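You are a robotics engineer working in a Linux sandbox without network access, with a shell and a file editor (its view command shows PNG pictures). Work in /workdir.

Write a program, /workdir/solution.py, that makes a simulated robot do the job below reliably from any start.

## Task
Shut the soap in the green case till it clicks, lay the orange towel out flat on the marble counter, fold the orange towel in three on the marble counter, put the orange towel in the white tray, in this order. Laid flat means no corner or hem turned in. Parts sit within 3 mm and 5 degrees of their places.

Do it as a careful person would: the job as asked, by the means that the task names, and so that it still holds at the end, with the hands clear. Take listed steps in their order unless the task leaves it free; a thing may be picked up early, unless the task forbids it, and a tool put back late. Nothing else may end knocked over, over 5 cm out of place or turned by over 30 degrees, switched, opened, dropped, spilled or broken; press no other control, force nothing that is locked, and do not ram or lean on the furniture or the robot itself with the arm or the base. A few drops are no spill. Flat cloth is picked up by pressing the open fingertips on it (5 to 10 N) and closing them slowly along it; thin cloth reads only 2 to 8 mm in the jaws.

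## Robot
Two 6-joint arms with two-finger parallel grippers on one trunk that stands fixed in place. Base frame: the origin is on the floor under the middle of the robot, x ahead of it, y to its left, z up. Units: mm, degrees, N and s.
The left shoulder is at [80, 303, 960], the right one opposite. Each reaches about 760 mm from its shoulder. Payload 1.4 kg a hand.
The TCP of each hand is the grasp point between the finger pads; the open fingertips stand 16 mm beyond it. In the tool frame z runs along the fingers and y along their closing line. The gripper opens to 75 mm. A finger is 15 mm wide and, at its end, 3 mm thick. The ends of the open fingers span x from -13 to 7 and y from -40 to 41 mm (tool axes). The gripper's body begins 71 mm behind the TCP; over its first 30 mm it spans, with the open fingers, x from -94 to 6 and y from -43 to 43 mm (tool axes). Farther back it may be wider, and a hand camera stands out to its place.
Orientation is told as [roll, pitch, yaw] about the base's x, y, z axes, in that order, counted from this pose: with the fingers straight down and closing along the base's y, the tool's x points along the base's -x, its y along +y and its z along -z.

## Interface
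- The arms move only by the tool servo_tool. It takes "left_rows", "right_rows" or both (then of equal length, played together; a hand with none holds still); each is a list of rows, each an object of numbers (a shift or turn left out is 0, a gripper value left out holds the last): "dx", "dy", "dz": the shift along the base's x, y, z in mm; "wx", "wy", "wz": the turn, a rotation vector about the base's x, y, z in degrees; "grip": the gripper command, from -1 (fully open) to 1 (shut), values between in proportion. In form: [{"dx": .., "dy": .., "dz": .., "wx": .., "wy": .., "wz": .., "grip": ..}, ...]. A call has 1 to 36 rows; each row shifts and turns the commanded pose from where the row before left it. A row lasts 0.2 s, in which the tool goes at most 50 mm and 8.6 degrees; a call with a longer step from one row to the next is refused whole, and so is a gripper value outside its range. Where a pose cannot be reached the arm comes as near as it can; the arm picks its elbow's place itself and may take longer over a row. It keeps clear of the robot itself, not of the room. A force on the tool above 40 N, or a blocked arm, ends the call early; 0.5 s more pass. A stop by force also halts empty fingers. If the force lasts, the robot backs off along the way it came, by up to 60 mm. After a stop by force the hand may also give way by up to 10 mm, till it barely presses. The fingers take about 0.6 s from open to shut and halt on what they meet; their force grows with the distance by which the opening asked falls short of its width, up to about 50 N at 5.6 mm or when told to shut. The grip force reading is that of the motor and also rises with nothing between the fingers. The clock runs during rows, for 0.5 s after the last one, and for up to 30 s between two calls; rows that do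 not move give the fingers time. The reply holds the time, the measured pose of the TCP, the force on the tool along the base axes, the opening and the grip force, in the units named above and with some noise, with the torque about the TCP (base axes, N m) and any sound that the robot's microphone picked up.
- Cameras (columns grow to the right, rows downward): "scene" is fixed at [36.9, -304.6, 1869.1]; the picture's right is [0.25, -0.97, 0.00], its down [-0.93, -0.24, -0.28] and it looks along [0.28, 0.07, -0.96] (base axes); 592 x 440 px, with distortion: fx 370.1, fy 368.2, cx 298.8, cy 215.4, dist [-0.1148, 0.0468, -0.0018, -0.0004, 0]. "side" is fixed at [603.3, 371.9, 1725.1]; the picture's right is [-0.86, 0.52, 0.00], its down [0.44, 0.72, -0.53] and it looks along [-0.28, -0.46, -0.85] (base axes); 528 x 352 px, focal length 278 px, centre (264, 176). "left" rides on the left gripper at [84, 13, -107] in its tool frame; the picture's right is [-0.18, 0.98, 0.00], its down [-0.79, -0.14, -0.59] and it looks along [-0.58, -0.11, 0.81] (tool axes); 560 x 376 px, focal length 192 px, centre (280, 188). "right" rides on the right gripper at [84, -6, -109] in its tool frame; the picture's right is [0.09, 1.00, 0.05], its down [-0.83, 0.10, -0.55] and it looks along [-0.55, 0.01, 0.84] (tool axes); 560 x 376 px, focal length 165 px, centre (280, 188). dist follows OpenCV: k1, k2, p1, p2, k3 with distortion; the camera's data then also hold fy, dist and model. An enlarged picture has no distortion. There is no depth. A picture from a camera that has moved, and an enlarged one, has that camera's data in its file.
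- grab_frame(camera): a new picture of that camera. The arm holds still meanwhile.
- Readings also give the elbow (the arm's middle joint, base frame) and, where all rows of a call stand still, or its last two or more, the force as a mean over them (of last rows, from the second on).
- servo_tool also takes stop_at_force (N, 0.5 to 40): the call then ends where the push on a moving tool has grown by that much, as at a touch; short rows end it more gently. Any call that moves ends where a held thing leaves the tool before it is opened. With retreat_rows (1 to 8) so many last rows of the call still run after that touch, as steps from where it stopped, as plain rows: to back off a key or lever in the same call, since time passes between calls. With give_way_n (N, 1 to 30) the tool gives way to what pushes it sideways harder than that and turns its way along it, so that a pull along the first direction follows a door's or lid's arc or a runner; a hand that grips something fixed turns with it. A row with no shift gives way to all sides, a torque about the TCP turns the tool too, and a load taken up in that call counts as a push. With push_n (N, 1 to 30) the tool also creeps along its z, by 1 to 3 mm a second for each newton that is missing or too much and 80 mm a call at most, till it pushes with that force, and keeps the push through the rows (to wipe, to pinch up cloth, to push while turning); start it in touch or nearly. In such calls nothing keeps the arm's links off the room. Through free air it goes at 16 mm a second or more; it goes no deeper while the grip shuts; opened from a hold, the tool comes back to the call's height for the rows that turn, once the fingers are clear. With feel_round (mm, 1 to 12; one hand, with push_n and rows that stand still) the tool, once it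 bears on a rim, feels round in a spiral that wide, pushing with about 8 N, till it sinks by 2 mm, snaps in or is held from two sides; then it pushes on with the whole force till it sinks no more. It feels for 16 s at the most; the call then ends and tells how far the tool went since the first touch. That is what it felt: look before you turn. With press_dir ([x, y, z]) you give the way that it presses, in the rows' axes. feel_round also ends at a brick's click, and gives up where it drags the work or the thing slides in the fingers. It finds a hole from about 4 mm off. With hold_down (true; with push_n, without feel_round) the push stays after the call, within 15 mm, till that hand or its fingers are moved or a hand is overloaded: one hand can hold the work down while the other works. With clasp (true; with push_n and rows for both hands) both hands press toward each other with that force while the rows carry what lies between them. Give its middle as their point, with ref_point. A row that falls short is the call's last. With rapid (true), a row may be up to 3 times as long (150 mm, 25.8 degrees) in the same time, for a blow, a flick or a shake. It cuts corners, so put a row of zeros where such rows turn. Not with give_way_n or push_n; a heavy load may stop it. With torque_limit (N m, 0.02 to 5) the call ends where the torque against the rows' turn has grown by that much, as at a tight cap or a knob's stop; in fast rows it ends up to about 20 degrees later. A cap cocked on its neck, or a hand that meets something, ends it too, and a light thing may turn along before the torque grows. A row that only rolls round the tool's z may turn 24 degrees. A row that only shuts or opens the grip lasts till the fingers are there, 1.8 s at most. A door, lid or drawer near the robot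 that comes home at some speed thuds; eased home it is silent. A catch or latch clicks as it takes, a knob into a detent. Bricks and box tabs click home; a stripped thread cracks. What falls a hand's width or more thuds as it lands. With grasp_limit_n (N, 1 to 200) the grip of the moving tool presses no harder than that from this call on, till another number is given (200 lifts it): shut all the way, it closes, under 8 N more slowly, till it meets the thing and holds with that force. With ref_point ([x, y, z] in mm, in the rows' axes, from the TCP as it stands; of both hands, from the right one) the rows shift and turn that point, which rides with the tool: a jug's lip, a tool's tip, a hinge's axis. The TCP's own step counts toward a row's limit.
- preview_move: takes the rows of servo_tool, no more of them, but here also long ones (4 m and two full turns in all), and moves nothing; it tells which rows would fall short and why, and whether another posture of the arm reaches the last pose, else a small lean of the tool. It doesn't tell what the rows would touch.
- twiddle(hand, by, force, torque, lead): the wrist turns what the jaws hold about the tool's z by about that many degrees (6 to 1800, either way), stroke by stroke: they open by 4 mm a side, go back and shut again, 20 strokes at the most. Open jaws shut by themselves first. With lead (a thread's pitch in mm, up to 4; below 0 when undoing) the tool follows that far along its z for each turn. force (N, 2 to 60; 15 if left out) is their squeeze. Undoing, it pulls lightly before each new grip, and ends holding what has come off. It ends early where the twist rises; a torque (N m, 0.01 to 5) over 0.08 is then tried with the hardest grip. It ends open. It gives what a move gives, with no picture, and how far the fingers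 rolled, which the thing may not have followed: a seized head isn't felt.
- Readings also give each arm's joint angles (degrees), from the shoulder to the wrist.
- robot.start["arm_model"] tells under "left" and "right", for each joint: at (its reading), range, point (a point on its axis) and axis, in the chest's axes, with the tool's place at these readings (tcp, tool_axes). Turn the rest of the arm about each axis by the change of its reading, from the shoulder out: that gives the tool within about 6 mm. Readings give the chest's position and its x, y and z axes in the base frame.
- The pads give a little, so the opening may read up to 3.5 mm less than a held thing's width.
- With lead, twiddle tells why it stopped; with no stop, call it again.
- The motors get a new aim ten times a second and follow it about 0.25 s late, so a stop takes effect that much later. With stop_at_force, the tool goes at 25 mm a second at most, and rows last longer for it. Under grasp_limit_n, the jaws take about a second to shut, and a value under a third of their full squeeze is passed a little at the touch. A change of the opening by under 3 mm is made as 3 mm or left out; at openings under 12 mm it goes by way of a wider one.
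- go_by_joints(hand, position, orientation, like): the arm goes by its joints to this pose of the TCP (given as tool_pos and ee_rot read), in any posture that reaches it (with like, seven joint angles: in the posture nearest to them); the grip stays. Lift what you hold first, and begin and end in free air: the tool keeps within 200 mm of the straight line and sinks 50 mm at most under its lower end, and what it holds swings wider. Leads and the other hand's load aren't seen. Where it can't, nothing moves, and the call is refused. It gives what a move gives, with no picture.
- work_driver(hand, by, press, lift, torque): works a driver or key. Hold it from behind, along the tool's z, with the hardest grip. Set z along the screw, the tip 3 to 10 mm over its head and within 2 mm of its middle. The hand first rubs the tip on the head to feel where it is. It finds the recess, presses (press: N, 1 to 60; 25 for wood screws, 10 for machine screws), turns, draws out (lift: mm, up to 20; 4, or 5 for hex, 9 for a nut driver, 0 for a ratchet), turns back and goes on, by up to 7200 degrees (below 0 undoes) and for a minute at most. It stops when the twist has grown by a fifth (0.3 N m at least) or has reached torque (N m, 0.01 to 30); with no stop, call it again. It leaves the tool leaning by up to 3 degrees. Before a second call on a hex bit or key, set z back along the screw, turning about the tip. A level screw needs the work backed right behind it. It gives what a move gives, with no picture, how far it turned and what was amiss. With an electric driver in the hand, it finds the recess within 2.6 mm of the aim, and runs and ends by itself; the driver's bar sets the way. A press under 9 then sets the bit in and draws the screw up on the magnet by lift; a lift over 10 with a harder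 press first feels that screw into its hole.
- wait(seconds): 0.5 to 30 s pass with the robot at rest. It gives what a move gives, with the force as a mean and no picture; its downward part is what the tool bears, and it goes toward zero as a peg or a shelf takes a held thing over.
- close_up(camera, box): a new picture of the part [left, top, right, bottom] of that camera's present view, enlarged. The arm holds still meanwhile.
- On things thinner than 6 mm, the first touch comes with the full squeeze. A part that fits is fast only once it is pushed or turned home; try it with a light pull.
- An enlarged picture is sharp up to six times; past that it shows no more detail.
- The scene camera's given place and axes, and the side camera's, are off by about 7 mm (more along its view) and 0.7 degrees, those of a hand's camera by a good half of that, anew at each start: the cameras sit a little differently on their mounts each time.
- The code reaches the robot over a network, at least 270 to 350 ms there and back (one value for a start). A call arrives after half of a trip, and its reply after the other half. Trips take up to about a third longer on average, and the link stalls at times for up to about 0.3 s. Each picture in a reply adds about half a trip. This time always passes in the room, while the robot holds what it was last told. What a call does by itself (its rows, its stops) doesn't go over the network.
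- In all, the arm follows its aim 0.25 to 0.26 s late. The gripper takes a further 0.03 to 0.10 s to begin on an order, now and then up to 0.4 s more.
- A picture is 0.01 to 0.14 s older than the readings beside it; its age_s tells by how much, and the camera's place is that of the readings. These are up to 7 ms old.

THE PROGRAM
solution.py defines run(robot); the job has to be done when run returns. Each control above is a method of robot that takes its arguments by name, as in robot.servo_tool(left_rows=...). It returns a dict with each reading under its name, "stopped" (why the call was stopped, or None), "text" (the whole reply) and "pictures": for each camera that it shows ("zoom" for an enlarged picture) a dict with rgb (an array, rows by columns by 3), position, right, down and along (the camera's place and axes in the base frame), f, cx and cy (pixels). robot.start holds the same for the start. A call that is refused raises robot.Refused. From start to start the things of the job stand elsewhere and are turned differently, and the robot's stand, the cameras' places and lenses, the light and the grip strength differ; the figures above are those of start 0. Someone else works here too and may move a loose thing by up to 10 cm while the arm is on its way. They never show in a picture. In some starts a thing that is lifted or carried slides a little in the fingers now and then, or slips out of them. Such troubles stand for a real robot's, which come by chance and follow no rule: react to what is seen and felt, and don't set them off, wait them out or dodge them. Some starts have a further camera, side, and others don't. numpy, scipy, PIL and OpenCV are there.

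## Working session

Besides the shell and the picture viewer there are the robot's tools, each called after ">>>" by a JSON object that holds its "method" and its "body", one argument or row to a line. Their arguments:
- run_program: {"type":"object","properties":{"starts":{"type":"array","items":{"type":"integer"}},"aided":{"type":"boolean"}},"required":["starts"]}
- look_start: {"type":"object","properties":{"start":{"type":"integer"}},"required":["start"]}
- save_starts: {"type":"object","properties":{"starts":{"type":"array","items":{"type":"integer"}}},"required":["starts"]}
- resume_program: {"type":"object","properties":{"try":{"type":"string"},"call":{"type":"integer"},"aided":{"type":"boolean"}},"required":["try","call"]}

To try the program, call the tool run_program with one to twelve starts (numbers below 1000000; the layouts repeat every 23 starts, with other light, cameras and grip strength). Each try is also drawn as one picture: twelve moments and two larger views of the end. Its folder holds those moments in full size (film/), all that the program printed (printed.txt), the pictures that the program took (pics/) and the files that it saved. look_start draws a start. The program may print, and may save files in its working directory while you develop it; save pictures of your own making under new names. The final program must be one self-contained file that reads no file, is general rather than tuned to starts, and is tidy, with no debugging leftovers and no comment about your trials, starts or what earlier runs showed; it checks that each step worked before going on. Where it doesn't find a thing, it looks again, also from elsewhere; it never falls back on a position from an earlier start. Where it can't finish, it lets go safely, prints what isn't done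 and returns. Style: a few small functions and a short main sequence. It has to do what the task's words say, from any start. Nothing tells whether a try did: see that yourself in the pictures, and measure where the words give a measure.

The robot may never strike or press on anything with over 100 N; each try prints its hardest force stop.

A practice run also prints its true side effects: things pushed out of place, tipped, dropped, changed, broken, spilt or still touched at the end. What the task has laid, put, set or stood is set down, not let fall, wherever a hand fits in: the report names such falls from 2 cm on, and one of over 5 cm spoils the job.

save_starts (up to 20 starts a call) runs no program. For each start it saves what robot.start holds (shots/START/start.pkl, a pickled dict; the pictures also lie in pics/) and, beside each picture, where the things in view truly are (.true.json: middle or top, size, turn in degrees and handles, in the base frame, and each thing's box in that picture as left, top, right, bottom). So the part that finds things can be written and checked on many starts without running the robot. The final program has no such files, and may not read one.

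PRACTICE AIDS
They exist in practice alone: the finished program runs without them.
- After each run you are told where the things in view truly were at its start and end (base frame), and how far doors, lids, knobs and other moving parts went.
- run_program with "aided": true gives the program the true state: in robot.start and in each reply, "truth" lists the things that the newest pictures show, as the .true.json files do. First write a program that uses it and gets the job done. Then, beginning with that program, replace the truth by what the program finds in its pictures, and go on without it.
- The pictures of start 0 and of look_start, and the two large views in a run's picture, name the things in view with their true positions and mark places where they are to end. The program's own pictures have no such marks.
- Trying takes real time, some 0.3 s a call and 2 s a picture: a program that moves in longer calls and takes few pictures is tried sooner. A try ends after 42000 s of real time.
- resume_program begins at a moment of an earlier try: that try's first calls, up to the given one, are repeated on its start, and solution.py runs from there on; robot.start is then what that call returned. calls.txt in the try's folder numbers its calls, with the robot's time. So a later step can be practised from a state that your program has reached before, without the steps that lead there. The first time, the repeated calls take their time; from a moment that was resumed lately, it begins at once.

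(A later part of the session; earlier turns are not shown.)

```bash
cd /workdir && cat src/d_towel.py
```

```text
from c_counter import *


# ---------------------------------------------------------------- the towel

Corner = namedtuple("Corner", "flaw place inward angle")
Oblong = namedtuple("Oblong", "middle yaw deep wide gap")
Pinch = namedtuple("Pinch", "flaw hand corner tip yaw lean opening turn")
CROWDED = 50                                 # the flaw of a pinch that is only made for want of any other


def cloth_corners(view):
    """The corners of the towel's outline, the cleanest right angles first."""
    edge = ndimage.gaussian_filter1d(outline(view.towel), 1.0, axis=0, mode="wrap")
    run = np.r_[0, np.cumsum(np.linalg.norm(np.diff(edge, axis=0), axis=1))]
    edge = view.place(np.column_stack([np.interp(np.arange(0, run[-1], 1 / view.step), run, c) for c in edge.T]))
    chord = np.linalg.norm(np.roll(edge, 14, 0) - np.roll(edge, -14, 0), axis=1)
    creases = ndimage.gaussian_gradient_magnitude(np.log(view.rgb[..., 1] + 6), 1.5)
    inner, corners = grown(view.towel, -5), []
    for i in np.flatnonzero((chord < 25) & (chord == ndimage.minimum_filter1d(chord, 21, mode="wrap"))):
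        legs = [edge[(i + way * np.arange(3, 26)) % len(edge)] for way in (1, -1)]
        ways = [unit(leg[-6:].mean(0) - leg[:6].mean(0)) for leg in legs]
        inward = unit(ways[0] + ways[1])
        near = inner & (np.linalg.norm(view.points - edge[i] - 25 * inward, axis=-1) < 20)
        if view.towel[np.linalg.norm(view.points - edge[i] - 8 * inward, axis=-1) < 2].sum() < 5 or near.sum() < 100:
            continue
        bow = sum(np.std(np.cross(leg - leg[0], way)[:, 2]) for leg, way in zip(legs, ways))
        angle = np.degrees(np.arccos(ways[0] @ ways[1]))
        flaw = abs(angle - 90) / 20 + bow / 1.5 + np.percentile(creases[near], 95) / 0.06
        corners.append(Corner(flaw, edge[i], heading(inward), angle))
    return sorted(corners, key=lambda corner: corner.flaw)


def farthest(view, direction):
    return view.cloth[np.argmax(view.cloth @ direction)]


def towel_end(view, place, flaw=1.5):
    """The end of the towel at this place of its outline, as a Corner."""
    near = view.cloth[np.linalg.norm(view.cloth - place, axis=1) < 55]
    return Corner(flaw, place, heading(near.mean(0) - place), 360 * len(near) * view.step**2 / (np.pi * 55**2))


def towel_ends(view):
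    """The left and the right end of a towel that lies drawn out."""
    left = farthest(view, toward(90))
    right = view.cloth[np.argmax(np.linalg.norm(view.cloth - left, axis=1))]
    return towel_end(view, left), towel_end(view, right)


def hidden_hem(view, start, end):
    """The share of the best nearly straight line between two corners along which no hem shows."""
    along, across = np.meshgrid(np.linspace(0.04, 0.96, 70), np.arange(-50.0, 51), indexing="ij")
    places = start + along[..., None] * (end - start) + across[..., None] * unit(np.cross(UP, end - start))
    tones = sample(blur(np.log(view.rgb[..., 1] + 6), 0.8), view.pixel(places))
    costs = np.clip(1.3 - np.abs(np.gradient(tones, axis=1)) / 0.04, 0, 1)
    costs[[0, -1]] += np.maximum(np.abs(across[0]) - 14, 0)
    total, bend = costs[0], 0.04 * np.subtract.outer(across[0], across[0])**2
    for cost in costs[1:]:
        total = cost + (total + bend).min(1)
    return total.min() / len(costs)


def crowding(counter, tip, yaw, lean):
    """Whether a finger would miss the counter or meet another thing, or a leaning hand's camera the soap case."""
    place, axes = counter.local(tip), rot(UP * (yaw - counter.yaw))
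    ahead, aside, _ = ((counter.things - place) @ axes).T
    behind = np.where(counter.green & (lean > 25), 170, 15)
    return place[0] < 3 + 22 * abs(axes[0, 1]) or np.any((np.abs(aside) < 44) & (-behind < ahead) & (ahead < 40 - lean / 2))


def least_lean(hand, tip, yaw):
    """How far a hand turned to this yaw has to lean to set both fingertips down at tip; infinite if it cannot."""
    for lean in range(0, 41, 5):
        if min(hand.slack(tip + UP * rise, tool_axes(yaw, lean)) for rise in (-10, 50)) > 2:
            return lean
    return np.inf


def plan_pinch(counter, hand, corner, turn, goal):
    """The best Pinch at a corner that leaves the wrist room to turn it so far on the way to goal, or None."""
    tip, pointed, options = corner.place + 33 * toward(corner.inward), corner.angle < 75, []
    for yaw in heading(tip - hand.root) + np.arange(-110, 111, 10):
        lean, facing = least_lean(hand, tip, yaw), np.cos(np.radians(yaw - corner.inward))
        if lean < np.inf:
            flaw = (1 - facing**2) * (4.0 if pointed else 1.5) + 0.3 * max(facing, 0) + lean / 40
            flaw += CROWDED * crowding(counter, tip, yaw, lean)
            flaw += max(abs(yaw + turn - heading(goal - hand.root)) - 105, 0) / 40
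            options.append(Pinch(flaw, hand, corner, tip, yaw, lean, 64 if pointed else 56, turn))
    return min(options, key=lambda option: option.flaw, default=None)


def poise(counter, hand, tip, axes, opening):
    """Brings the fingertips, so far open, above a spot."""
    rows = hand.travel(tip + 60 * UP, axes, 70)
    hand.play([rows[0] | grip_row(opening)] + rows[1:])
    hand.sight(counter.chart)


def press(hand, tip):
    """Sets the fingertips down on the spot below them."""
    hand.move(tip + 25 * UP, speed=100)
    hand.settle(2.5, 2)
    hand.move(tip - 5 * UP, speed=50)
    DBG("press", hand, tip)


def pinch(counter, plan):
    """Presses the open fingertips on the cloth and shuts them along it; tells whether they hold it."""
    hand = plan.hand
    poise(counter, hand, plan.tip, tool_axes(plan.yaw, plan.lean), plan.opening)
    press(hand, plan.tip)
    if not hand.play([grip_row(plan.opening * share) for share in (0.75, 0.5, 0.25, 0)], grasp_limit_n=200):
        hand.play([grip_row(0)])
    DBG("shut", hand)
    return hand.width() > 2.4


def carry_rows(hand, tips, yaw):
    """Rows through these places of the fingertips, turning to upright at this yaw on the way."""
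    start = hand.goal[1]
    tilt = unit(np.cross(-UP, start[:, 2])) * np.degrees(np.arccos(min(-start[2, 2], 1)))
    first = hand.aim[0] + wrapped(heading((rot(-tilt) @ start)[:, 1]) - 90 - hand.aim[0])
    reach = heading(tips[-1] - hand.root)
    last = reach + np.clip((first if yaw is None else yaw) - reach, -112, 112)
    return hand.through([hand.joints(tip, hand.leaning(tip, rot(tilt * (1 - s)) @ tool_axes(first + (last - first) * s)))
                         for tip, s in zip(tips, np.arange(1, len(tips) + 1) / len(tips))])


def carry(hands, *stations, yaws=None, speed=150.0):
    """Moves the fingertips of these hands in step through stations, each of which has a place for every hand."""
    rows = [[] for _ in hands]
    for tips in stations:
        count = 1 + int(max(np.linalg.norm(tip - hand.goal[0]) for hand, tip in zip(hands, tips)) / (0.2 * speed))
        for hand, tip, yaw, own in zip(hands, tips, yaws or [None, None], rows):
            own += carry_rows(hand, np.linspace(hand.goal[0], tip, max(count, 18 if yaws else 1) + 1)[1:], yaw)
    return together(hands, rows)


def let_go(hands):
    together(hands, [[grip_row(58)]] * len(hands))
    carry(hands, [hand.goal[0] + 90 * UP for hand in hands])


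def trail(counter, hand):
    """The way along which this hand can best trail the hanging towel onto the counter."""
    depth, side, _ = counter.local(hand.root)
    start = max(counter.end - 540, side - np.sqrt(max(690**2 - (100 - depth)**2, 0)))
    stop = min(counter.end - 65, side + np.sqrt(max(650**2 - (100 - depth)**2, 0)))
    return [counter.at(100, start + share * (stop - start), height)
            for share, height in ((0, 450), (0.22, 370), (0.82, 45), (1, 20))]


def trail_down(counter, hand, yaw):
    """Lifts the towel that the hand holds till it hangs free, and trails it onto the counter."""
    way = trail(counter, hand)
    laid = (carry([hand], way[:1], yaws=[yaw]) and carry([hand], way[1:2], way[2:3], speed=240)
            and carry([hand], way[3:], yaws=[yaw - 90]))
    let_go([hand])
    return way[-1:] if laid else []


def put_down(counter, hands):
    """Lays the towel down if a hand still holds it, and frees the hands; returns where that hand lets go."""
    holder = next((hand for hand in hands[::-1] if 2 < hand.width() < 25 and counter.local(hand.goal[0])[2] > 60), None)
    for hand in hands:
        if hand is not holder:
            let_go([hand])
            park([hand])
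    return trail_down(counter, holder, holder.yaw()) if holder else []


def draw_out(counter, hands, corners):
    """Lifts the towel by the best of these corners and trails it along the counter; returns where that is put down."""
    options = []
    for hand, corner, lap in product(hands, corners, (-360, 0, 360)):
        way = trail(counter, hand)
        plan = plan_pinch(counter, hand, corner, wrapped(counter.yaw - corner.inward) + lap, way[0])
        if plan:
            options.append((corner.flaw + 0.4 * plan.flaw + max(380 - (way[-1] - way[0])[1], 0) / 30, plan))
    if not options:
        raise Failed("the towel is out of reach")
    _, plan = min(options, key=lambda option: option[0])
    if pinch(counter, plan) and carry([plan.hand], [plan.tip + 150 * UP]):
        return trail_down(counter, plan.hand, plan.yaw + plan.turn)
    return put_down(counter, [plan.hand])


def stretch(counter, plans):
    """Lifts two pinched corners and parts them till the cloth between is taut; returns half their distance."""
    hands, yaws, least = [plan.hand for plan in plans], [plan.yaw + plan.turn for plan in plans], np.inf
    for half in np.arange(np.linalg.norm(plans[0].tip - plans[1].tip) / 2 - 20, 225, 8):
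        if not carry(hands, [counter.at(100, counter.middle + side, 280) for side in (half, -half)], yaws=yaws):
            return None
        lag = 2 * half - np.linalg.norm(hands[0].pose()[0] - hands[1].pose()[0])
        least, yaws = min(least, lag), None
        DBG("say", "  |", round(2 * half), round(lag))
        if lag > least + 12:
            return half - (lag - least - 5) / 2
    return half


def spread(counter, plans, toward_robot):
    """Stretches the towel between two corners and lays it down; returns where these are put down."""
    hands, far = [plan.hand for plan in plans], counter.far
    lifted = all(pinch(counter, plan) for plan in plans) and carry(hands, [hand.goal[0] + 100 * UP for hand in hands])
    half = lifted and stretch(counter, plans)
    if half:
        sides = min(counter.middle, counter.end - 65 - half) + np.array([half, -half])
        roots = [counter.local(hand.root) for hand in hands]
        nearest = max(root[0] + np.sqrt(max(150**2 - (side - root[1])**2, 0)) for root, side in zip(roots, sides))
        farthest = [max(root[0] + np.sqrt(max(630**2 - (side - root[1])**2, 0)), 60) for root, side in zip(roots, sides)]
        if toward_robot:
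            way, farthest = [(far - 5, 260), (far - 5, 225), (far - 65, 185), (far - 190, 50), (far - 220, 20)], [far, far]
        else:
            way = (max(nearest, -40), 250), (max(nearest, -40), 170), (far - 100, 50), (far - 30, 20)
        stations = [[counter.at(min(depth, limit), side, height) for side, limit in zip(sides, farthest)]
                    for depth, height in way]
        if carry(hands, *stations[:2]) and carry(hands, *stations[2:], speed=200):
            carry(hands, [tip - 18 * UP for tip in stations[-1]], speed=60)
            let_go(hands)
            return stations[-1]
    return put_down(counter, hands)


def lies_behind(left, right):
    """Whether the cloth runs away from the robot at the cleaner of these two corners."""
    return np.cross(right.place - left.place, toward(min(left, right, key=lambda corner: corner.flaw).inward))[2] > 0


def plan_pair(counter, hands, corners, inward):
    """Pinches for both hands at two corners that are to be turned till they point inward by this angle, or None."""
    plans = [plan_pinch(counter, hand, corner, wrapped(counter.yaw - sign * inward - corner.inward),
                        counter.at(100, counter.middle + sign * 165))
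             for hand, corner, sign in zip(hands, corners, (1, -1))]
    return plans if all(plan and plan.flaw < CROWDED for plan in plans) else None


def hem_pair(counter, hands, corners):
    """Pinches at the two ends of a long hem that lies free, or None."""
    options = []
    for left in corners:
        for right in corners:
            way, flaws = right.place - left.place, sorted([left.flaw, right.flaw])
            if abs(np.linalg.norm(way) - LENGTH + 14) < 38 and way[1] < -150 and flaws[0] < 1.2 and flaws[1] < 1.6:
                hidden = hidden_hem(counter.view, left.place, right.place)
                DBG("say", "  pair", np.round([np.linalg.norm(way), 100 * hidden]))
                plans = hidden < 0.2 and plan_pair(counter, hands, (left, right), 45 if lies_behind(left, right) else 135)
                if plans:
                    options.append((sum(flaws) + 5 * hidden + 0.3 * (plans[0].flaw + plans[1].flaw), plans))
    return min(options, key=lambda option: option[0], default=(0, None))[1]


def rectangle(counter):
    """The Oblong that the towel's outline makes; its gap is how far the cloth stays from the worst corner."""
    view, middle = counter.view, counter.view.cloth.mean(0)
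    angle = counter.yaw + wrapped(cv2.minAreaRect(outline(view.towel))[2] - counter.yaw, 90)
    local = (view.cloth - middle) @ rot(UP * angle)
    size = np.sqrt(12) * local.std(0)
    gap = max((size.sum() / 2 - (local @ [a, b, 0]).max()) / np.sqrt(2) for a in (1, -1) for b in (1, -1))
    return Oblong(middle, angle, size[0], size[1], gap)


def ripple(view):
    """How strongly ridges shade the towel: about 0.05 where it lies smooth."""
    weight, tone = np.float32(grown(view.towel, -6)), np.log(view.rgb[..., 1] + 6)
    fine, coarse = (blur(tone * weight, sigma) / (blur(weight, sigma) + 1e-3) for sigma in (2.5, 14))
    return np.percentile(np.abs(fine - coarse)[weight > 0], 99.5)


def poise_to_slide(counter, hand, spot, shift, opening, yaw, turn=0.0):
    """Poises the hand over a spot; returns its axes for the slide's end, turned as far as the reach allows.

    Far out the hand is shut and lies on its side, which keeps its camera off the counter."""
    reach = heading(spot - hand.root)
    ways = [(opening, tool_axes(yaw, lean), tool_axes(yaw + share * turn, lean))
            for share in (1, 0.75, 0.5) for lean in range(5, 36, 5)]
    ways += [(0, *[tool_axes(reach + 80, lean, reach)] * 2) for lean in range(10, 66, 5)]
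    for opening, first, last in ways:
        if all(min(hand.slack(spot + rise, first), hand.slack(spot + shift + rise, last)) > 3 for rise in (-20 * UP, 25 * UP)):
            break
    poise(counter, hand, spot, first, opening)
    return last


def slide(hand, spot, shift, axes):
    """Presses on the thing at the spot below the fingertips and slides it, for as long as they stay on it."""
    press(hand, spot)
    start, turn = hand.goal, rotvec(axes @ hand.goal[1].T)
    going = hand.play(hand.bear_down(7) + [{}])
    for share in np.linspace(0, 1, 2 + int(np.linalg.norm(shift) / 25))[1:]:
        going = going and hand.pose()[0][2] > spot[2] - 10 and hand.move(
            start[0] + share * (shift + 6 * unit(shift)), rot(share * turn) @ start[1], 50)
    DBG("true", hand, "slid")
    hand.play(hand.bear_down(0) + hand.rise(spot[2] + 90))


def smooth(counter, hands, shape):
    """Slides a hem of the spread towel outward where it is rucked up or overhangs; tells whether there was need."""
    (depths, sides, _), pulls = counter.local(counter.view.cloth).T, []
    for offset, weight in ((0, 1.4), (150, 1), (-150, 1)):
        side = sides.mean() + offset
        near, far = np.percentile(depths[np.abs(sides - side) < 25], [0.5, 99.5])
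        lack = max(WIDTH + 3 - (far - near), 0)
        pulls.append((weight, min(counter.far - far, lack + 3 * max(-near, 0)), counter.at(far - 30, side), 1))
        pulls.append((weight * 0.8, min(near + 12, lack), counter.at(near + 35, side), -1))
    _, length, spot, sign = max(pulls, key=lambda pull: pull[0] * pull[1])
    if length > 7:
        hand, shift = nearest(hands, spot), sign * length * toward(shape.yaw)
        DBG("say", "  smooth", sign * length.round())
        slide(hand, spot, shift, poise_to_slide(counter, hand, spot, shift, 50, heading(spot - hand.root)))
    return length > 7


def open_further(counter, hands, held, by_hem):
    """Spreads the towel by a free hem or by its ends, or else draws it out; returns where it was let go."""
    view, corners = counter.view, cloth_corners(counter.view)
    for tip in held:
        for i in np.flatnonzero([np.linalg.norm(corner.place - tip) < 70 for corner in corners])[:1]:
            corners[i] = corners[i]._replace(flaw=min(corners[i].flaw, 1.5))
    pair, ends = by_hem and hem_pair(counter, hands, corners), towel_ends(view)
    if pair:
        return spread(counter, pair, lies_behind(*[plan.corner for plan in pair]))
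    if len(held) == 1:
        pair = np.linalg.norm(ends[0].place - ends[1].place) > 350 and plan_pair(counter, hands, ends, 90)
        if pair:
            return spread(counter, pair, False)
        corners.append(ends[1]._replace(flaw=0))
    corners += [towel_end(view, farthest(view, toward(way)), 5) for way in range(0, 360, 60)]
    return draw_out(counter, hands, [corner for corner in corners
                                     if all(np.linalg.norm(corner.place - tip) > 70 for tip in held)])


def lay_out(counter, hands):
    """Works at the towel until it lies flat."""
    held, strokes, shares = [], 0, [0.0]
    for attempt in range(DBG("tries", 40)):
        view, shape = counter.look(), rectangle(counter)
        share = len(view.cloth) / (LENGTH * WIDTH)
        DBG("look", counter)
        if share > 0.72 and shape.gap < 25 and shape.wide > LENGTH - 30 and strokes < 4 and smooth(counter, hands, shape):
            strokes += 1
        elif share > 0.96 and shape.gap < 12 and ripple(view) < 0.13 + 0.003 * attempt:
            return
        else:
            gaining = share > 1.1 * shares[-1] or share > 0.8 and len(shares) < 6
            held, strokes = open_further(counter, hands, held, gaining), 0
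            shares = shares + [share] if len(held) == 2 else [0.0]
    raise Failed("the towel does not lie flat")
```

```bash
cd /workdir && cat src/e_fold.py; cat dev/hooks.py dev/tw.sh dev/ed.py
```

```text
from d_towel import *


# ---------------------------------------------------------------- folding, and the tray

TRAY = np.array([305.0, 205.0, 25.0])


def turn_over(counter, hands, spot, goal):
    """Pinches the cloth between a spot and the hem behind it, and lays that spot face down at goal."""
    way, radius = toward(heading(goal - spot)), np.linalg.norm(goal - spot) / 2
    options = [(least_lean(hand, spot - 22 * way, yaw) + abs(skew) + np.linalg.norm(goal - hand.root) / 10, hand, yaw)
               for hand, skew in product(hands, (0, -15, 15, -30, 30))
               for yaw in [counter.yaw + wrapped(heading(way) + 90 - counter.yaw, 180) + skew]]
    flaw, hand, yaw = min(options, key=lambda option: option[0])
    if flaw == np.inf:
        return False
    axes, shares = tool_axes(yaw, least_lean(hand, spot - 22 * way, yaw)), np.arange(1, 21) / 20
    poise(counter, hand, spot - 22 * way, axes, 46)
    press(hand, spot - 22 * way)
    rows = hand.line(hand.goal[0] + 22 * way, speed=20)
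    hand.play([row | grip_row(width) for row, width in zip(rows, np.linspace(40, 0, len(rows)))] + [grip_row(0)])
    DBG("shut", hand)
    tips = [spot + share * (goal - spot) + 0.65 * radius * np.sin(np.pi * share) * UP for share in shares]
    postures = [hand.joints(tip, hand.leaning(tip, rot(np.cross(UP, way) * 55 * share) @ axes))
                for tip, share in zip(tips, shares)]
    carried = hand.width() > 2.4 and hand.play(hand.through(postures))
    hand.play([grip_row(36)] + hand.line(hand.goal[0] + 40 * way * carried + 40 * UP, speed=100))
    carry([hand], [hand.goal[0] + 50 * UP])
    return carried


def has_thirds(shape, thirds):
    """Whether the towel's outline is a neat oblong of so many thirds of its length."""
    return shape.gap < 16 and abs(shape.deep - WIDTH - 3) < 24 and abs(shape.wide - thirds * LENGTH / 3 - 3) < 25


def fold_flap(counter, hands, turn, thirds, bare, height):
    """Folds one end of the towel in, corner by corner, till so many thirds are left; tells whether they are.

    The flap goes the way of this turn from the counter's depth, and leaves so much of the towel bare."""
    started = False
    for _ in range(5):
        view, shape = counter.view, rectangle(counter)
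        DBG("look", counter)
        if has_thirds(shape, thirds + 1):
            way, away = toward(shape.yaw + turn), toward(shape.yaw)
            corner = shape.middle - shape.wide / 2 * way - shape.deep / 2 * away
            spot = corner + 40 * way + max(15, 8 - counter.local(corner)[0]) * away
            started = turn_over(counter, hands, spot, corner + (shape.wide - bare - 50) * way + 5 * away + height * UP)
        elif started and shape.gap > 25:
            near, far = farthest(view, way - away), farthest(view, way + away)
            way, away = toward(heading(far - near) + turn), unit(far - near)
            loose = towel_end(view, farthest(view, -way))
            turn_over(counter, hands, loose.place + 42 * toward(loose.inward),
                      far - (bare + 42) * way - 26 * away + height * UP)
        else:
            break
        counter.look()
    return has_thirds(rectangle(counter), thirds)


def fold_in_three(counter, hands):
    return fold_flap(counter, hands, -90, 2, LENGTH / 3 + 17, 35) and fold_flap(counter, hands, 90, 1, 4, 45)


def find_tray(counter):
    """The middle of the tray's floor and the heading of its long side: a plain white oblong with a sharp rim."""
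    for view in counter.views(counter.at(190, counter.end + 270, TRAY[2]), 330, 2.5):
        bright, red, yellow = shades(view.rgb, counter.behind_edge(view))
        warm = red + yellow
        veined = blur(np.abs(blur(warm, 0.8) - blur(warm, 3.2)), 1.6)
        plain = (view.seen & (bright > -0.4) & (warm > -0.25)) * np.clip(0.5 - 10 * warm, 0, 1) / (1 + (veined / 0.008)**2)
        covered = grown(sample(np.uint8(counter.view.towel), counter.view.pixel(view.points)) > 0, 4)
        score, middle, yaw = find_oblong(view, np.where(covered, 0.6, plain), TRAY, counter.yaw + np.arange(-30, 31, 1.5))
        DBG("say", "tray", counter.local(middle), yaw, round(score, 3))
        if score > 0.011:
            return view.lowered(middle, counter.origin[2] + TRAY[2]) - (TRAY[2] - 4) * UP, yaw
    raise Failed("the tray is not in sight")


def plan_stack(hands, shape, goal, goal_yaw):
    """The best Pinch across the near end of the folded towel for laying it at goal, or None."""
    tip, options = shape.middle - 72 * toward(shape.yaw) + 6 * UP, []
    for hand, across, flip in product(hands, (90, -90), (0, 180)):
        yaw, turn = shape.yaw + across, goal_yaw + flip - shape.yaw
        lean, end = least_lean(hand, tip, yaw), goal - 62 * toward(goal_yaw + flip)
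        if lean <= 30 and np.linalg.norm(end - hand.root) < 630 and hand.slack(
                end, hand.leaning(end, tool_axes(yaw + turn, lean))) > 0:
            options.append(Pinch(lean + flip / 10, hand, None, tip, yaw, lean, 70, turn))
    return min(options, key=lambda option: option.flaw, default=None)


def move_stack(counter, plan, shape, goal):
    """Lifts the folded towel by one end, and lays it down at goal from its other end on."""
    hand, away = plan.hand, toward(shape.yaw + plan.turn)
    first, last = (tool_axes(plan.yaw + turn, plan.lean) for turn in (0, plan.turn))

    def go(tip, axes, speed):
        return hand.line(tip, hand.leaning(tip, axes), speed)

    if pinch(counter, plan) and hand.width() > 7:
        rows = go(plan.tip + 50 * toward(shape.yaw) + 110 * UP, first, 150)
        rows += go(plan.tip + 90 * toward(shape.yaw) + 265 * UP, first, 150) + go(goal + 20 * away + 265 * UP, last, 150)
        for along, height, speed in ((72, 195, 80), (36, 150, 120), (-42, 80, 120), (-62, 30, 60), (-62, 16, 60)):
            rows += go(goal + along * away + height * UP, last, speed)
        if hand.play(rows):
            rows = hand.line(hand.goal[0] - 25 * away, speed=25)
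            hand.play([row | grip_row(width) for row, width in zip(rows, np.linspace(25, 72, len(rows)))])
    hand.play([grip_row(72)] + hand.rise(hand.goal[0][2] + 90))


def put_in_tray(counter, hands):
    """Lays the folded towel in the tray; tells whether it lies there, still folded."""
    for _ in range(6):
        shape, (goal, yaw) = rectangle(counter), find_tray(counter)
        DBG("look", counter)
        if not has_thirds(shape._replace(gap=shape.gap - 6), 1):
            break
        if np.all(np.abs((counter.view.cloth - goal) @ rot(UP * yaw)) < TRAY / 2):
            return True
        if not plan_stack(hands, shape, goal, yaw):
            goal, yaw = counter.at(130, counter.end - 85), counter.yaw
        plan = plan_stack(hands, shape, goal, yaw)
        if not plan:
            break
        move_stack(counter, plan, shape, goal)
        counter.look()
    return False
import numpy as np,pickle,sys,traceback
import dbg
S={'n':0}
def DBG(what,*a):
    if what=='variant': return dbg.startno()%2
    if what=='press':
        h,tip=a;p,R=h.pose();print('  pinch',h.side,'at',S['C'].local(tip)[:2].round(),'yaw',round((h.yaw()+180)%360-180),'lean',round(np.degrees(np.arccos(-h.goal[1][2,2]*.99999))),'err',p-tip,h.reply[h.side+'_contact_force'][2],end=' ')
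        if S.get('oc') is not None: d=np.linalg.norm((S['oc']-tip)[:,:2],axis=1);print('c%d %.0f'%(d.argmin(),d.min()),end=' ')
    if what=='where':
        t=dbg.things(S['robot'].grab_frame(camera='scene')).get('orange towel');C=S['C']
        print('   tip',C.local(a[0].pose()[0]).astype(int),*(C.local(np.array(t['own_corners'])).astype(int) if t else []))
    if what=='say': print(*a)
    if what=='stopped' and len(a)>1: open('short.txt','a').write(a[0]['text']+repr(a[1])+'\n')
    if what=='stopped': print('stopped:',(a[0]['stopped'] or '')[:75],[l for l in a[0]['text'].split('\n') if 'out of reach' in l])
    if what=='shut': print('w',a[0].width())
    if what=='snap': print();dbg.snap(S['robot'],*a)
    if what=='look':
        C,cs=a[:2];S['C']=C;v=C.view;t=dbg.things(S['robot'].grab_frame(camera='scene')).get('orange towel');S['n']+=1
        dbg.draw(v,'look %s'%(t and t['lies_open']),cs,*a[2:]);S['oc']=t and np.array(t['own_corners'])
        print('LOOK d%d'%dbg._n[0],v.towel.sum(),*([t['lies_open'],t['top_z'],C.local(S['oc']).astype(int).tolist()] if t else []))
        S.setdefault('open',[]).append(t and t['lies_open']);S['t']=t
        pickle.dump((v.rgb.astype('u1'),v.origin,C.origin,C.yaw,t),open('look%02d.pkl'%S['n'],'wb'))
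def wrap(fn):
    def run(robot):
        S['robot']=robot;out=sys.stdout;sys.stdout=open('log.txt','w',buffering=1);msg=''
        if robot.start['time_s']>1:
            st=dict(robot.wait(seconds=.5));st['pictures']={c:robot.grab_frame(camera=c)['pictures'][c] for c in ('scene','left','right','side')};robot.start=st
        try: fn(robot)
        except Exception as e: traceback.print_exc(file=sys.stdout);msg=repr(e)
        sys.stdout=out;print(S.get('open'),S.get('say',''),msg)
    return run
_DBG=DBG
def DBG(what,*a):
    if what=='fit':
        import cv2
        cam,guess,cover,ch,px,edges,seen,scale,share=a;im=cam['rgb'].copy();n={22:'soap',18:'case',20:'lid'}[guess.shape.size[2]]
        for p,s,e in zip(px,seen,edges): cv2.circle(im,tuple((p*16).astype(int)),8,(255,255,0) if s and np.linalg.norm(p-e)<1.2*scale else (255,0,0),-1,cv2.LINE_AA,4)
        S['fit']=im;S['edges']=edges[seen&(np.linalg.norm(px-edges,axis=1)<2*scale)];S['scale']=scale;S['ch']=ch;S['share']=share
        if 'robot' in S:
            print(' ',n,'%.0f %.0f %d%% t%d %d'%(*ch[:3],np.hypot(*ch[3:5]),100*share),end=';');dbg._n[0]+=1;cv2.imwrite('d%02d.png'%dbg._n[0],im[...,::-1])
            pickle.dump((cam,guess.shape.size,guess.foot,guess.axes,cover and (cover.shape.size,cover.foot,cover.axes)),open('ref%02d.pkl'%dbg._n[0],'wb'))
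        return
    if what=='parts':
        C,v,parts,board=a;S['C']=C;T=dbg.things(S['robot'].grab_frame(camera='scene'));S['n']+=1
        import cv2;from f_soap import surface
        pickle.dump((v.rgb.astype('u1'),v.origin,C.origin,C.yaw,T),open('parts%02d.pkl'%S['n'],'wb'))
        import copy;v=copy.copy(v);v.rgb=v.rgb.copy()
        for p in filter(None,[board,*parts.values()]): cv2.polylines(v.rgb,[cv2.convexHull(v.pixel(p.foot+surface(p.shape)@p.axes.T).round().astype('i4'))],True,{22:(255,0,0),18:(0,0,255),20:(255,0,255),6:(0,0,0)}[p.shape.size[2]],1)
        dbg.draw(v,'parts');return
    if what=='inspect':
        import cv2;from a_arm import rotvec
        h,p,q,sh=a;print('  i',{22:'soap',18:'case',20:'lid'}.get(p.shape.size[2]),(q.foot-p.foot)[:2].round(),round(sh,2),end=' ');dbg._n[0]+=1;cv2.imwrite('d%02d.png'%dbg._n[0],S['fit'][...,::-1])
        pickle.dump((S['cam'],h.pose(),p.shape.size,p.foot,p.axes),open('fit%02d.pkl'%dbg._n[0],'wb'));return
    if what=='joints':
        from a_arm import arm_joints,rotvec
        h=a[0];q=arm_joints(*h.reading());p,R=h.forward(q);W=np.r_[h.reply[h.side+'_contact_force'],h.reply[h.side+'_torque']]
        tau=np.array([np.r_[(h.forward(q+d)[0]-p)*.0573,rotvec(h.forward(q+d)[1]@R.T)]@W for d in np.eye(6)]);print('  dq',q-arm_joints(*h.sent),'tau',tau);return
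    if what=='rounds': return S.get('rounds',1)
    if what=='look':
        from d_towel import cloth_corners,rectangle,ripple
        C=S['C']=a[0];v=C.view
        if S.get('v') is v: return
        S['v']=v;r=S['robot'].grab_frame(camera='scene');t=dbg.things(r).get('orange towel');S['n']+=1
        dbg.draw(v,'%s'%(t and t['lies_open']),cloth_corners(v));S['oc']=t and np.array(t['own_corners']);s=rectangle(C)
        print('\nLOOK d%d'%dbg._n[0],'%ds %.2f %dx%d g%d r%.2f'%(max(h.reply['time_s'] for h in C.hands),len(v.cloth)/93600,*s[2:],ripple(v)),*([t['lies_open'],C.local(S['oc']).astype(int).tolist()] if t else []))
        S.setdefault('open',[]).append(round(len(v.cloth)/93600,2))
        pickle.dump((v.rgb.astype('u1'),v.origin,C.origin,C.yaw,t),open('look%02d.pkl'%S['n'],'wb'));return
    if what=='true' and a[1]=='slid' and S.get('v'): return print('slid',a[0].pose()[0]-a[0].goal[0])
    if what=='tries': return S.get('tries',14)
    if what=='sight': print(*a,file=open('sight.txt','a'));return len(a)==1 and print('ns',end=' ')
    if what=='near':
        import cv2;from f_soap import placed,raised,CASE
        h,p=a;tip,ax=h.pose();c=raised(p,-13);cam=h.picture((placed(c)-tip)@ax,30);dbg._n[0]+=1;cv2.imwrite('d%02d.png'%dbg._n[0],cam['rgb'][...,::-1])
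        pickle.dump((cam,h.pose(),c.shape.size,c.foot,c.axes),open('near%02d.pkl'%dbg._n[0],'wb'));return
    if what=='offset': return a[0]._replace(foot=a[0].foot+a[0].axes@S.get('offset',[0,0,0])) if a[1].size[2]==20 else a[0]
    if what=='true':
        from a_arm import rot,UP,wrapped
        h=a[0];r=S['robot'].grab_frame(camera=h.side);T=dbg.things(r);c=T.get('green soap case') or S.get('case');S['case']=c
        print('  ',a[1],dbg.extra(h.reply) or '',end=' ');sg=1 if not c or rot(UP*(c['yaw']+90))[:,0]@h.goal[1][:,0]<0 else np.array([-1,-1,1])
        for n in('soap case lid','small soap cake'):
            t=T.get(n)
            if t and c and np.linalg.norm(np.subtract(t['centre'],c['centre'])[:2])<40: print(n[-4:],np.subtract(t['centre'],c['centre'])@rot(UP*(c['yaw']+90))*sg,wrapped(t['yaw']-c['yaw'],180),t['tilt'],end=' ');break
        print(*(['case',c and (c['centre'],c['yaw'],c['tilt'])] if a[1] in('slid','pushed','squeezed') else []),*([T['soap case lid']['centre'],T['soap case lid']['yaw']] if a[1]=='slid' and 'soap case lid' in T else []));return
    return _DBG(what,*a)
#!/bin/bash
# one line per look: tw.sh RUN [start]
for d in /workdir/runs/$1_start${2:-*}; do echo "== ${d##*/}"; grep -vE "^  \||^mount|^  File|^    |^Traceback" $d/log.txt | sed -n '/^room/p;/^LOOK/,$p' | sed -E 's/err \[[^]]*\] [-0-9.]+//; s/pinch left at/L/; s/pinch right at/R/; s/yaw /y/; s/lean /l/; s/stopped: stopped in row [0-9]+//; s/; the command.*//' | ( [ -z "$CO" ] && sed -E 's/\[\[.*\]\]//' || cat ) | tr '\n' ' ' | sed -E 's/LOOK /\n/g; s/ +/ /g; s/\.0\b//g; s/\[ /[/g; s/\. / /g; s/,//g; s/\.\]/]/g' | cut -c1-${W:-230} | head -${N:-40}; echo; done
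import re
def sub(f,a,b,n=1):
    f='/workdir/'+f;s=open(f).read();assert a in s,(f,a);open(f,'w').write(s.replace(a,b,n))
def cut(f,name,new):
    f='/workdir/'+f;s=open(f).read();i=s.index('\ndef %s('%name)+1;e=s.index('\n',i)+1;j=re.search(r'^\S',s[e:],re.M);k=e+j.start() if j else len(s)
    open(f,'w').write(s[:i]+(new.strip('\n')+'\n\n\n' if new else '')+s[k:])
```

```bash
cd /workdir && cat src/f_soap.py
```

```text
from e_fold import *


# ---------------------------------------------------------------- the soap and its case

Shape = namedtuple("Shape", "size radius profile")           # the profile lists heights and insets of the wall
Part = namedtuple("Part", "shape foot axes")                 # its x axis runs along its length
Transfer = namedtuple("Transfer", "flaw hand hold part place")   # the hold is the fingertips' pose in the part's axes
SOAP = Shape((62, 36, 22), 5, ((0, 5), (1.5, 1.5), (5, 0), (17, 0), (20.6, 1.3), (22, 4.5)))
CASE = Shape((84, 56, 18), 8.1, ((0, 3.4), (1.5, 1), (5, 0), (10.3, 0), (18, 3.9)))
LID = Shape((84, 56, 20), 7.2, ((0, 0.9), (3.4, 0), (15.6, 0), (18.7, 1.4), (20, 4.8)))
BOARD = Shape((240, 110, 6), 5, ((0, 0), (6, 0)))


def surface(shape):
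    """Points on the rounded corners of a shape, counted from the middle of its foot."""
    ways = np.array([toward(quarter + angle) for quarter in range(0, 360, 90) for angle in (1, 30, 60, 89)])
    centres = np.sign(ways) * (np.array(shape.size) / 2 - shape.radius)
    return np.concatenate([centres + (shape.radius - inset) * ways + height * UP for height, inset in shape.profile])


def placed(part, points=None):
    """Points given in the part's own axes, or else its surface, in the base frame."""
    return part.foot + (surface(part.shape) if points is None else points) @ part.axes.T


def contour(camera, part, cover):
    """Points of the part, in its own axes, along its outline where the cover leaves it free; and its normals there."""
    pixels = project(camera, placed(part))
    hull = cv2.convexHull(np.float32(pixels), returnPoints=False)[:, 0]
    hull = np.r_[hull, hull[0]]
    sides = np.diff(pixels[hull], axis=0)
    run = np.r_[0, np.cumsum(np.linalg.norm(sides, axis=1))]
    marks = (np.arange(200) + 0.5) / 200 * run[-1]
    normals = (sides[:, ::-1] * [1, -1] / np.diff(run)[:, None])[np.searchsorted(run, marks) - 1]
    points = np.column_stack([np.interp(marks, run, values) for values in surface(part.shape)[hull].T])
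    if cover is None:
        return points, normals
    hull = cv2.convexHull(np.float32(project(camera, placed(cover))))
    inside = np.array([cv2.pointPolygonTest(hull, pixel, True) for pixel in project(camera, placed(part, points))])
    free = inside <= max(-5, np.sort(inside)[10])
    return points[free], normals[free]


def edge_strength(tones, pixels, normals, sigma):
    """How surely, from 0 to 1, the tones drop at these pixels along the normals."""
    smooth = blur(tones, sigma)
    steps = (sample(smooth, pixels - sigma * normals) - sample(smooth, pixels + sigma * normals)).clip(0).sum(-1)
    return steps / (steps + 0.05)


def refine(camera, guess, cover=None, search=20):
    """The part moved till its outline fits the picture; None if it is not about there."""
    red, green, blue = np.moveaxis(np.log(camera["rgb"] + 6.0), -1, 0)
    tones = np.dstack([green, -green, red - blue, blue - red] if guess.shape is SOAP else [(green - red) / 5] * 2)
    scale, middle = camera["f"] / ((guess.foot - camera["position"]) @ camera["along"]), guess.shape.size[2] / 2

    def moved(change):
        return raised(shifted(guess, *change[:2], middle)._replace(axes=guess.axes @ rot(change[3:])), -middle)

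    def drawn(change):
        return project(camera, placed(moved(change), points * (1 + change[2] / 100)))

    def misses(change):
        return np.sum((drawn(change) - edges) * normals, 1)[seen] / scale

    (points, normals), steps = contour(camera, guess, cover), np.linspace(-search, search, 27)
    shifts = np.array(list(product(steps, steps, [0])))
    strengths = edge_strength(tones, project(camera, placed(guess, points + shifts[:, None])), normals, 0.9 * scale)
    change = np.r_[shifts[strengths.mean(1).argmax()], 0, 0, 0]
    stiffness = np.array([0, 0, 0.1, 3, 3, 0] if cover else [0, 0, 0.1, 0.08, 0.08, 0])
    for search in (5, 3, 2):
        (points, normals), offsets = contour(camera, moved(change), cover), np.arange(-search, search, 0.1)[:, None]
        pixels = drawn(change) + scale * offsets[:, None] * normals
        strengths = edge_strength(tones, pixels, normals, 1.3) * (1 - 0.02 * np.abs(offsets))
        edges, seen = pixels[strengths.argmax(0), np.arange(len(points))], strengths.max(0) > 0.25
        change = optimize.least_squares(lambda c: np.r_[misses(c), np.tile(c * stiffness, 10)], change,
                                        loss="cauchy", f_scale=search / 4).x
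    share = np.sum(np.abs(misses(change)) < 1.2) / len(points)
    DBG("fit", camera, guess, cover, change, drawn(change), edges, seen, scale, share)
    part, ray = moved(change), guess.foot - camera["position"]
    nearer = ray * change[2] / 100 / (1 + (ray[2] / 200)**2)
    return part._replace(foot=part.foot - nearer) if share > 0.5 and abs(change[2]) < 10 else None


def find_part(view, fill, shape, level, least=0.026):
    """The part of this shape whose rim at this level fits a top view best; or None. And the pixels it takes."""
    score, middle, yaw = find_oblong(view, fill, shape.size, np.arange(-90, 90, 3))
    part = Part(shape, middle, rot(UP * yaw))
    DBG("say", "  |", "part", "%.3f" % score)
    if score < least:
        return None, np.zeros_like(view.seen)
    return part._replace(foot=view.lowered(middle, level)), covers(part, view.points, 0)


def find_parts(counter, view):
    """The board, the soap, the case and the lid in a top view, with None for those that do not show."""
    bright, red, yellow = shades(view.rgb, view.seen)
    relief, level = blur(np.abs(blur(bright, 1) - blur(bright, 3)), 1), counter.origin[2]
    over = counter.behind_edge(view)
    green = over & (red < -0.15) & (yellow > -0.05)
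    cream = over & (bright > -0.3) & (np.abs(red + yellow - 0.1) < 0.25) & (red > -0.1)
    soap, soapy = find_part(view, cream / (1 + (relief / 0.03)**2), SOAP, level + 24)
    wood = np.where(grown(green | soapy, 2), 0.7, np.clip(16 * (red + yellow) * over - 2, -2, 1))
    (board, _), parts = find_part(view, wood, BOARD, level + 4, 0.012), {SOAP: soap}
    for _ in range(2):
        part, inside = find_part(view, ndimage.binary_fill_holes(green | grown(soapy, 3) & grown(green, 8)), LID, level + 15)
        if part:
            shape, green = CASE if relief[grown(inside, -5)].mean() > 0.018 else LID, green & ~grown(inside, 2)
            parts.setdefault(shape, part._replace(shape=shape))
    for part in filter(None, parts.values()):
        part.foot[2] = level + BOARD.size[2] * (min(2 * overlap(part, board), 1)**0.4 if board else 1)
    DBG("parts", counter, view, parts, board)
    return board, parts[SOAP], parts.get(CASE), parts.get(LID)


def borne(part, board):
    """Of a hundred points spread over the part's foot, those that lie over the board."""
    points = placed(part, np.mgrid[-4.5:5, -4.5:5, :1].reshape(3, -1).T / 9.5 * part.shape.size)
    return points[covers(board, points, 0)]


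def overlap(part, board):
    return len(borne(part, board)) / 100


def turned(part, degrees):
    return part._replace(axes=part.axes @ rot(UP * degrees))


def shifted(part, *shift):
    return part._replace(foot=placed(part, np.array(shift)))


def raised(part, height):
    return shifted(part, 0, 0, height)


def levelled(part):
    middle = part.shape.size[2] / 2
    return raised(raised(part, middle)._replace(axes=rot(UP * heading(part.axes[:, 0]))), -middle)


def covers(part, points, margin):
    """For each point, whether it lies over the part's outline grown by this margin."""
    return np.all((np.abs((points - part.foot) @ part.axes) < np.array(part.shape.size) / 2 + margin)[..., :2], -1)


def reach_for(hand, part, hold, margin=1):
    """The pose in which the hand has this hold on the part, and how far both must tilt outward for the reach."""
    for tilt in range(0, 16, 3):
        axes = rot(toward(heading(part.foot - hand.root) - 90) * tilt) @ part.axes
        tip, axes = part.foot + axes @ hold[0], axes @ hold[1]
        if all(hand.slack(tip + rise * UP, axes) > margin for rise in (-8, 55)):
            break
    return tip, axes, tilt


def plan_transfer(hands, part, place, height=6):
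    """A hand and a hold at this height with which it reaches both, each turned end for end to suit it; or None."""
    options = []
    for hand, lean in product(hands, range(-10, 31, 5)):
        hold = UP * (height + abs(lean) / 12), tool_axes(0, lean)
        tilts, turns = zip(*[min((reach_for(hand, turned(end, turn), hold, 3)[2], turn) for turn in (0, 180))
                             for end in (part, place)])
        if tilts[0] <= 6 and tilts[1] == 0:
            options.append(Transfer(tilts[0] + abs(lean - 5) / 5, hand, hold, *map(turned, (part, place), turns)))
    return min(options, key=lambda option: option.flaw, default=None)


def inspect(hand, part, cover=None, search=20):
    """The part as the hand's camera shows it, or None if it is not about there."""
    tip, axes = hand.pose()
    return refine(hand.picture((placed(part) - tip) @ axes, 10 + search), part, cover, search)


def held(hand, hold, shape):
    tip, axes = hand.pose()
    return Part(shape, tip - axes @ hold[1].T @ hold[0], axes @ hold[1].T)


def seen_hold(hand, hold, shape):
    """The hold as the hand's camera shows it, for the part may slide in the fingers."""
    seen, (tip, axes) = inspect(hand, held(hand, hold, shape), search=8), hand.pose()
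    return ((tip - seen.foot) @ seen.axes, seen.axes.T @ axes) if seen else hold


def hover(hand, part, hold, height, within=np.inf):
    """Brings the hand so far above its hold on the part."""
    tip, axes, _ = reach_for(hand, part, hold)
    return hand.move(tip + height * UP, axes, 80) and hand.settle(within)


def release(hand, opening):
    """Opens the fingers and draws them up."""
    hand.play([grip_row(opening)] + hand.line(hand.goal[0] + 45 * UP, speed=70))
    DBG("true", hand, "free")


def take(counter, plan, lift):
    """Grips the part and lifts it so far; returns the plan with the part as it lay and the true hold, or None."""
    _, hand, hold, part, _ = plan
    width, (tip, axes, _) = part.shape.size[1], reach_for(hand, part, hold)
    DBG("say", "take", plan.flaw, hand.side, rotvec(hold[1] @ DOWN)[1].round())
    hand.play([grip_row(width + 12)] + hand.travel(tip + 55 * UP, axes, 70))
    hand.sight(counter.chart)
    part = inspect(hand, part)
    part = part and levelled(part)
    if part and hover(hand, part, hold, 22, 2) and hover(hand, part, hold, 0, 1.5):
        hand.play([grip_row(0)], grasp_limit_n=25)
        tip, axes = hand.pose()
        axes = part.axes.T @ axes
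        got = (tip - part.foot) @ part.axes, rot(np.degrees(np.cross(axes[:, 1], hold[1][:, 1]))) @ axes
        DBG("shut", hand)
        if abs(hand.width() - width) < 4 and hover(hand, part, hold, lift):
            return plan._replace(part=part, hold=seen_hold(hand, got, part.shape))
    release(hand, width + 12)
    return None


def set_down(plan, place, lift):
    """Sets what the hand still holds down at a place."""
    if plan.hand.width() > 30 and hover(plan.hand, place, plan.hold, lift):
        hover(plan.hand, place, plan.hold, -2)
    release(plan.hand, plan.part.shape.size[1] + 12)


def move_part(counter, plan, lift):
    plan = plan and take(counter, plan, lift)
    if plan:
        set_down(plan, plan.place, lift)


def bring(counter, plan, steps):
    """Carries the part over the case and lowers the fingertips by sight to these heights.

    Returns the case and how far the part is off its middle; or None and infinity."""
    plan = take(counter, plan, 46)
    if not plan:
        return None, np.inf
    _, hand, hold, part, case = plan
    for height, within in steps:
        for _ in range(4):
            gap = height + abs(5 * hold[1][2, 0]) - hold[0][2]
            arrived = hover(hand, case, hold, gap, within)
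            hold = seen_hold(hand, hold, SOAP) if arrived and part.shape is SOAP else hold
            load = held(hand, hold, part.shape)
            case = arrived and inspect(hand, case, load, gap / 2)
            if not case:
                hand.move(np.r_[hand.goal[0][:2], part.foot[2] + hold[0][2] + 46], speed=80)
                set_down(plan, part, 46)
                return None, np.inf
            miss = np.linalg.norm((load.foot - case.foot - gap * UP) * [1, 1, 0.5])
            if miss < within + 0.5:
                break
        DBG("true", hand, "down")
    return case, miss


def put_soap_in(counter, plan):
    """Lets the soap go with the fingertips just over the rim; tells whether it was well aimed."""
    hand, width, (case, miss) = plan.hand, SOAP.size[1], bring(counter, plan, ((54, 4), (36, 1.5), (23.5, 1)))
    if case:
        hand.play([grip_row(width + 5)] + hand.line(hand.goal[0] + 12 * UP, speed=40) + [{}, grip_row(width - 8)])
        release(hand, width + 5)
    return miss < 2.5


def square_up(hand, hold, case):
    """Squeezes lid and case flush at their sides and pushes the lid's end flush, so that it drops over the lip."""
    hand.play([grip_row(75)])
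    hover(hand, case, hold, -1, 2)
    hand.play([grip_row(0)], grasp_limit_n=10)
    DBG("true", hand, "squeezed")
    release(hand, 72)
    hand.play([grip_row(20)])
    for along, height in ((-68, 45), (-68, 17), (-45, 17), (-58, 19), (-58, 45)):
        hover(hand, shifted(case, along, 0, 0), hold, height, 3)
    DBG("true", hand, "pushed")


def press_home(hand, case):
    """Presses on the middle of the lid, harder and harder, until it clicks."""
    top = raised(case, 32).foot
    hand.play(hand.line(top + 18 * UP, speed=80) + hand.line(top, speed=40))
    for force in (6, 12, 18, 24, 30):
        if "snap" in hand.heard or not hand.play(hand.bear_down(force) + [{}]):
            break
    DBG("true", hand, force)
    hand.play(hand.bear_down(0) + [{}] + hand.line(top + 50 * UP, speed=100))
    return "snap" in hand.heard


def put_lid_on(counter, plan):
    """Lays the lid on the case and presses it home; tells whether it has clicked."""
    hand = plan.hand
    hand.heard, (case, _) = "", bring(counter, plan, ((54, 4), (30, 1)))
    if case:
        hand.move(hand.goal[0] - 12 * UP - case.axes[:, 0], speed=40)
        DBG("true", hand, "down")
        square_up(hand, plan.hold, case)
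    return bool(case) and press_home(hand, shifted(case, 5, 0, 0))


def lies_inside(counter, soap, case):
    """Whether the soap lies flat in the middle of the case."""
    if not covers(case, placed(soap), 0).all():
        return False
    pixels = project(counter.robot.start["pictures"]["scene"], placed(case))
    box = np.r_[pixels.min(0) - 15, pixels.max(0) + 15].tolist()
    camera, seat = counter.robot.close_up(camera="scene", box=box)["pictures"]["zoom"], raised(case, 4)._replace(shape=SOAP)
    case, soap = refine(camera, case, seat, 5), refine(camera, seat, None, 8)
    DBG("say", "seen", case and soap and (soap.foot - case.foot) @ case.axes)
    return bool(case and soap and np.linalg.norm((levelled(soap).foot - case.foot)[:2]) < 4.2
                and abs(rotvec(soap.axes @ case.axes.T)[2]) < 5.5)


def on_board(board, part):
    return (part.foot - board.foot) @ board.axes


def slide_part(counter, hand, board, part, top, goal, turn=0.0):
    """Slides a part to goal by pressing on it, where the board bears it, at this height over its foot."""
    reach = heading(part.foot - hand.root)
    yaw = reach + wrapped(heading(part.axes[:, 1]) - reach, 180) * (turn != 0)
    opening = 20 if turn == 0 else 54 if top < SOAP.size[2] else 40
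    spot = top * UP + (borne(part, board).mean(0) - part.foot if part.shape is LID and overlap(part, board) > 0.2 else 0)
    axes = poise_to_slide(counter, hand, part.foot + spot, goal - part.foot, opening, yaw, turn)
    part = inspect(hand, part)
    if part:
        slide(hand, levelled(part).foot + spot, (goal - part.foot) * [1, 1, 0], axes)


def draw_near(counter, hand, board, part, top, front):
    """Slides a part round the board, or along it up to the one in front, and turns its length toward the arm."""
    (x, y, _), limit = on_board(board, part), on_board(board, front)[0]
    if overlap(part, board) < 0.15:
        x, y = (max(x - 100, -70), y) if y < -95 else (max(x - 50, 170), -110)
    else:
        x, y = min(x, max(limit + 53 + front.shape.size[0] / 2, -70)) if limit < x else -70, 0
    askew = wrapped(heading(part.foot - hand.root) - heading(part.axes[:, 0]), 180)
    turn = askew - np.clip(askew, -25, 25) if abs(askew) > 40 else 0
    slide_part(counter, hand, board, part, top, shifted(board, x, y, 0).foot, turn)


def ready_case(counter, hands, board, soap, case):
    """Slides the case if it teeters on the board's edge or is hard to reach; tells whether it was ready as it stood."""
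    hand, share, (x, y, _) = nearest(hands, case.foot), overlap(case, board), on_board(board, case)
    top = 26 if covers(case, soap.foot, 0) else 6
    if 0 < share < 0.7:
        goal = (np.clip(x, -75, 75), 0) if share > 0.2 else (x + 15 * np.sign(x) * (abs(x) > 120), 1.2 * y)
        slide_part(counter, hand, board, case, top, shifted(board, *goal, 0).foot)
    elif not plan_transfer(hands, case, case):
        draw_near(counter, hand, board, case, top, soap)
    else:
        return True
    return False


def make_room(counter, plan, board, case, lid):
    """Slides the case or the lid aside if it is in the way of the fingers; tells whether it had to."""
    part = plan.part
    fingers = part.foot + np.outer([1, -1], part.axes[:, 1]) * (part.shape.size[1] / 2 + 4)
    for other in (case, lid):
        if covers(other, fingers, 5).any() and not covers(other, part.foot, 0):
            moved, other = (lid, case) if part.shape is LID else (other, part)
            slide_part(counter, plan.hand, board, moved, 20 if moved is lid else 6, moved.foot + 15 * unit(moved.foot - other.foot))
            return True
    return False


def look_for_soap(counter, hands, lid_moved):
    """The board, the soap, the case and the lid; the soap and the case are None while the lid covers them."""
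    park(hands)
    for view in counter.views(counter.at(190, counter.end + 50, 15), 230):
        board, soap, case, lid = find_parts(counter, view)
        if board and lid and lid_moved and (case is None or covers(case, lid.foot, 0)):
            return board, None, None, lid
        if board and soap and case and lid:
            if covers(case, soap.foot, 0):
                soap.foot[2] = case.foot[2] + (4 if covers(case, placed(soap), -1).all() else 9)
            return board, soap, case, lid
    raise Failed("the soap, its case or its lid is not in sight")


def shut_soap(counter, hands):
    """Puts the soap into its case and presses the lid on until it clicks."""
    lid_place, inside = None, False
    for _ in range(DBG("tries", 24)):
        board, soap, case, lid = look_for_soap(counter, hands, lid_place)
        if not case:
            move_part(counter, plan_transfer(hands, raised(lid, 15), lid_place), 35)
            inside = False
            continue
        if not ready_case(counter, hands, board, soap, case):
            continue
        inside, hand = inside and lies_inside(counter, soap, case), nearest(hands, case.foot, lid.foot)
        part, height = (lid, 6) if inside else (soap, 15.5 if covers(case, soap.foot, 0) else 12)
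        plan, front = plan_transfer(hands, part, case, height), shifted(board, -76, 0, 2).foot
        if inside and (overlap(case, board) == 0 or not plan) and all(
                np.linalg.norm(other.foot - front) > room for other, room in ((case, 25), (lid, 85))):
            move_part(counter, plan_transfer(hands, case, Part(CASE, front, rot(UP * heading(front - hand.root))), 4), 12)
        elif not plan:
            draw_near(counter, hand, board, part, part.shape.size[2], case)
        elif make_room(counter, plan, board, case, lid):
            continue
        elif not inside:
            inside = put_soap_in(counter, plan)
        elif put_lid_on(counter, plan):
            return
        else:
            lid_place = lid
    raise Failed("the lid does not click shut")
```

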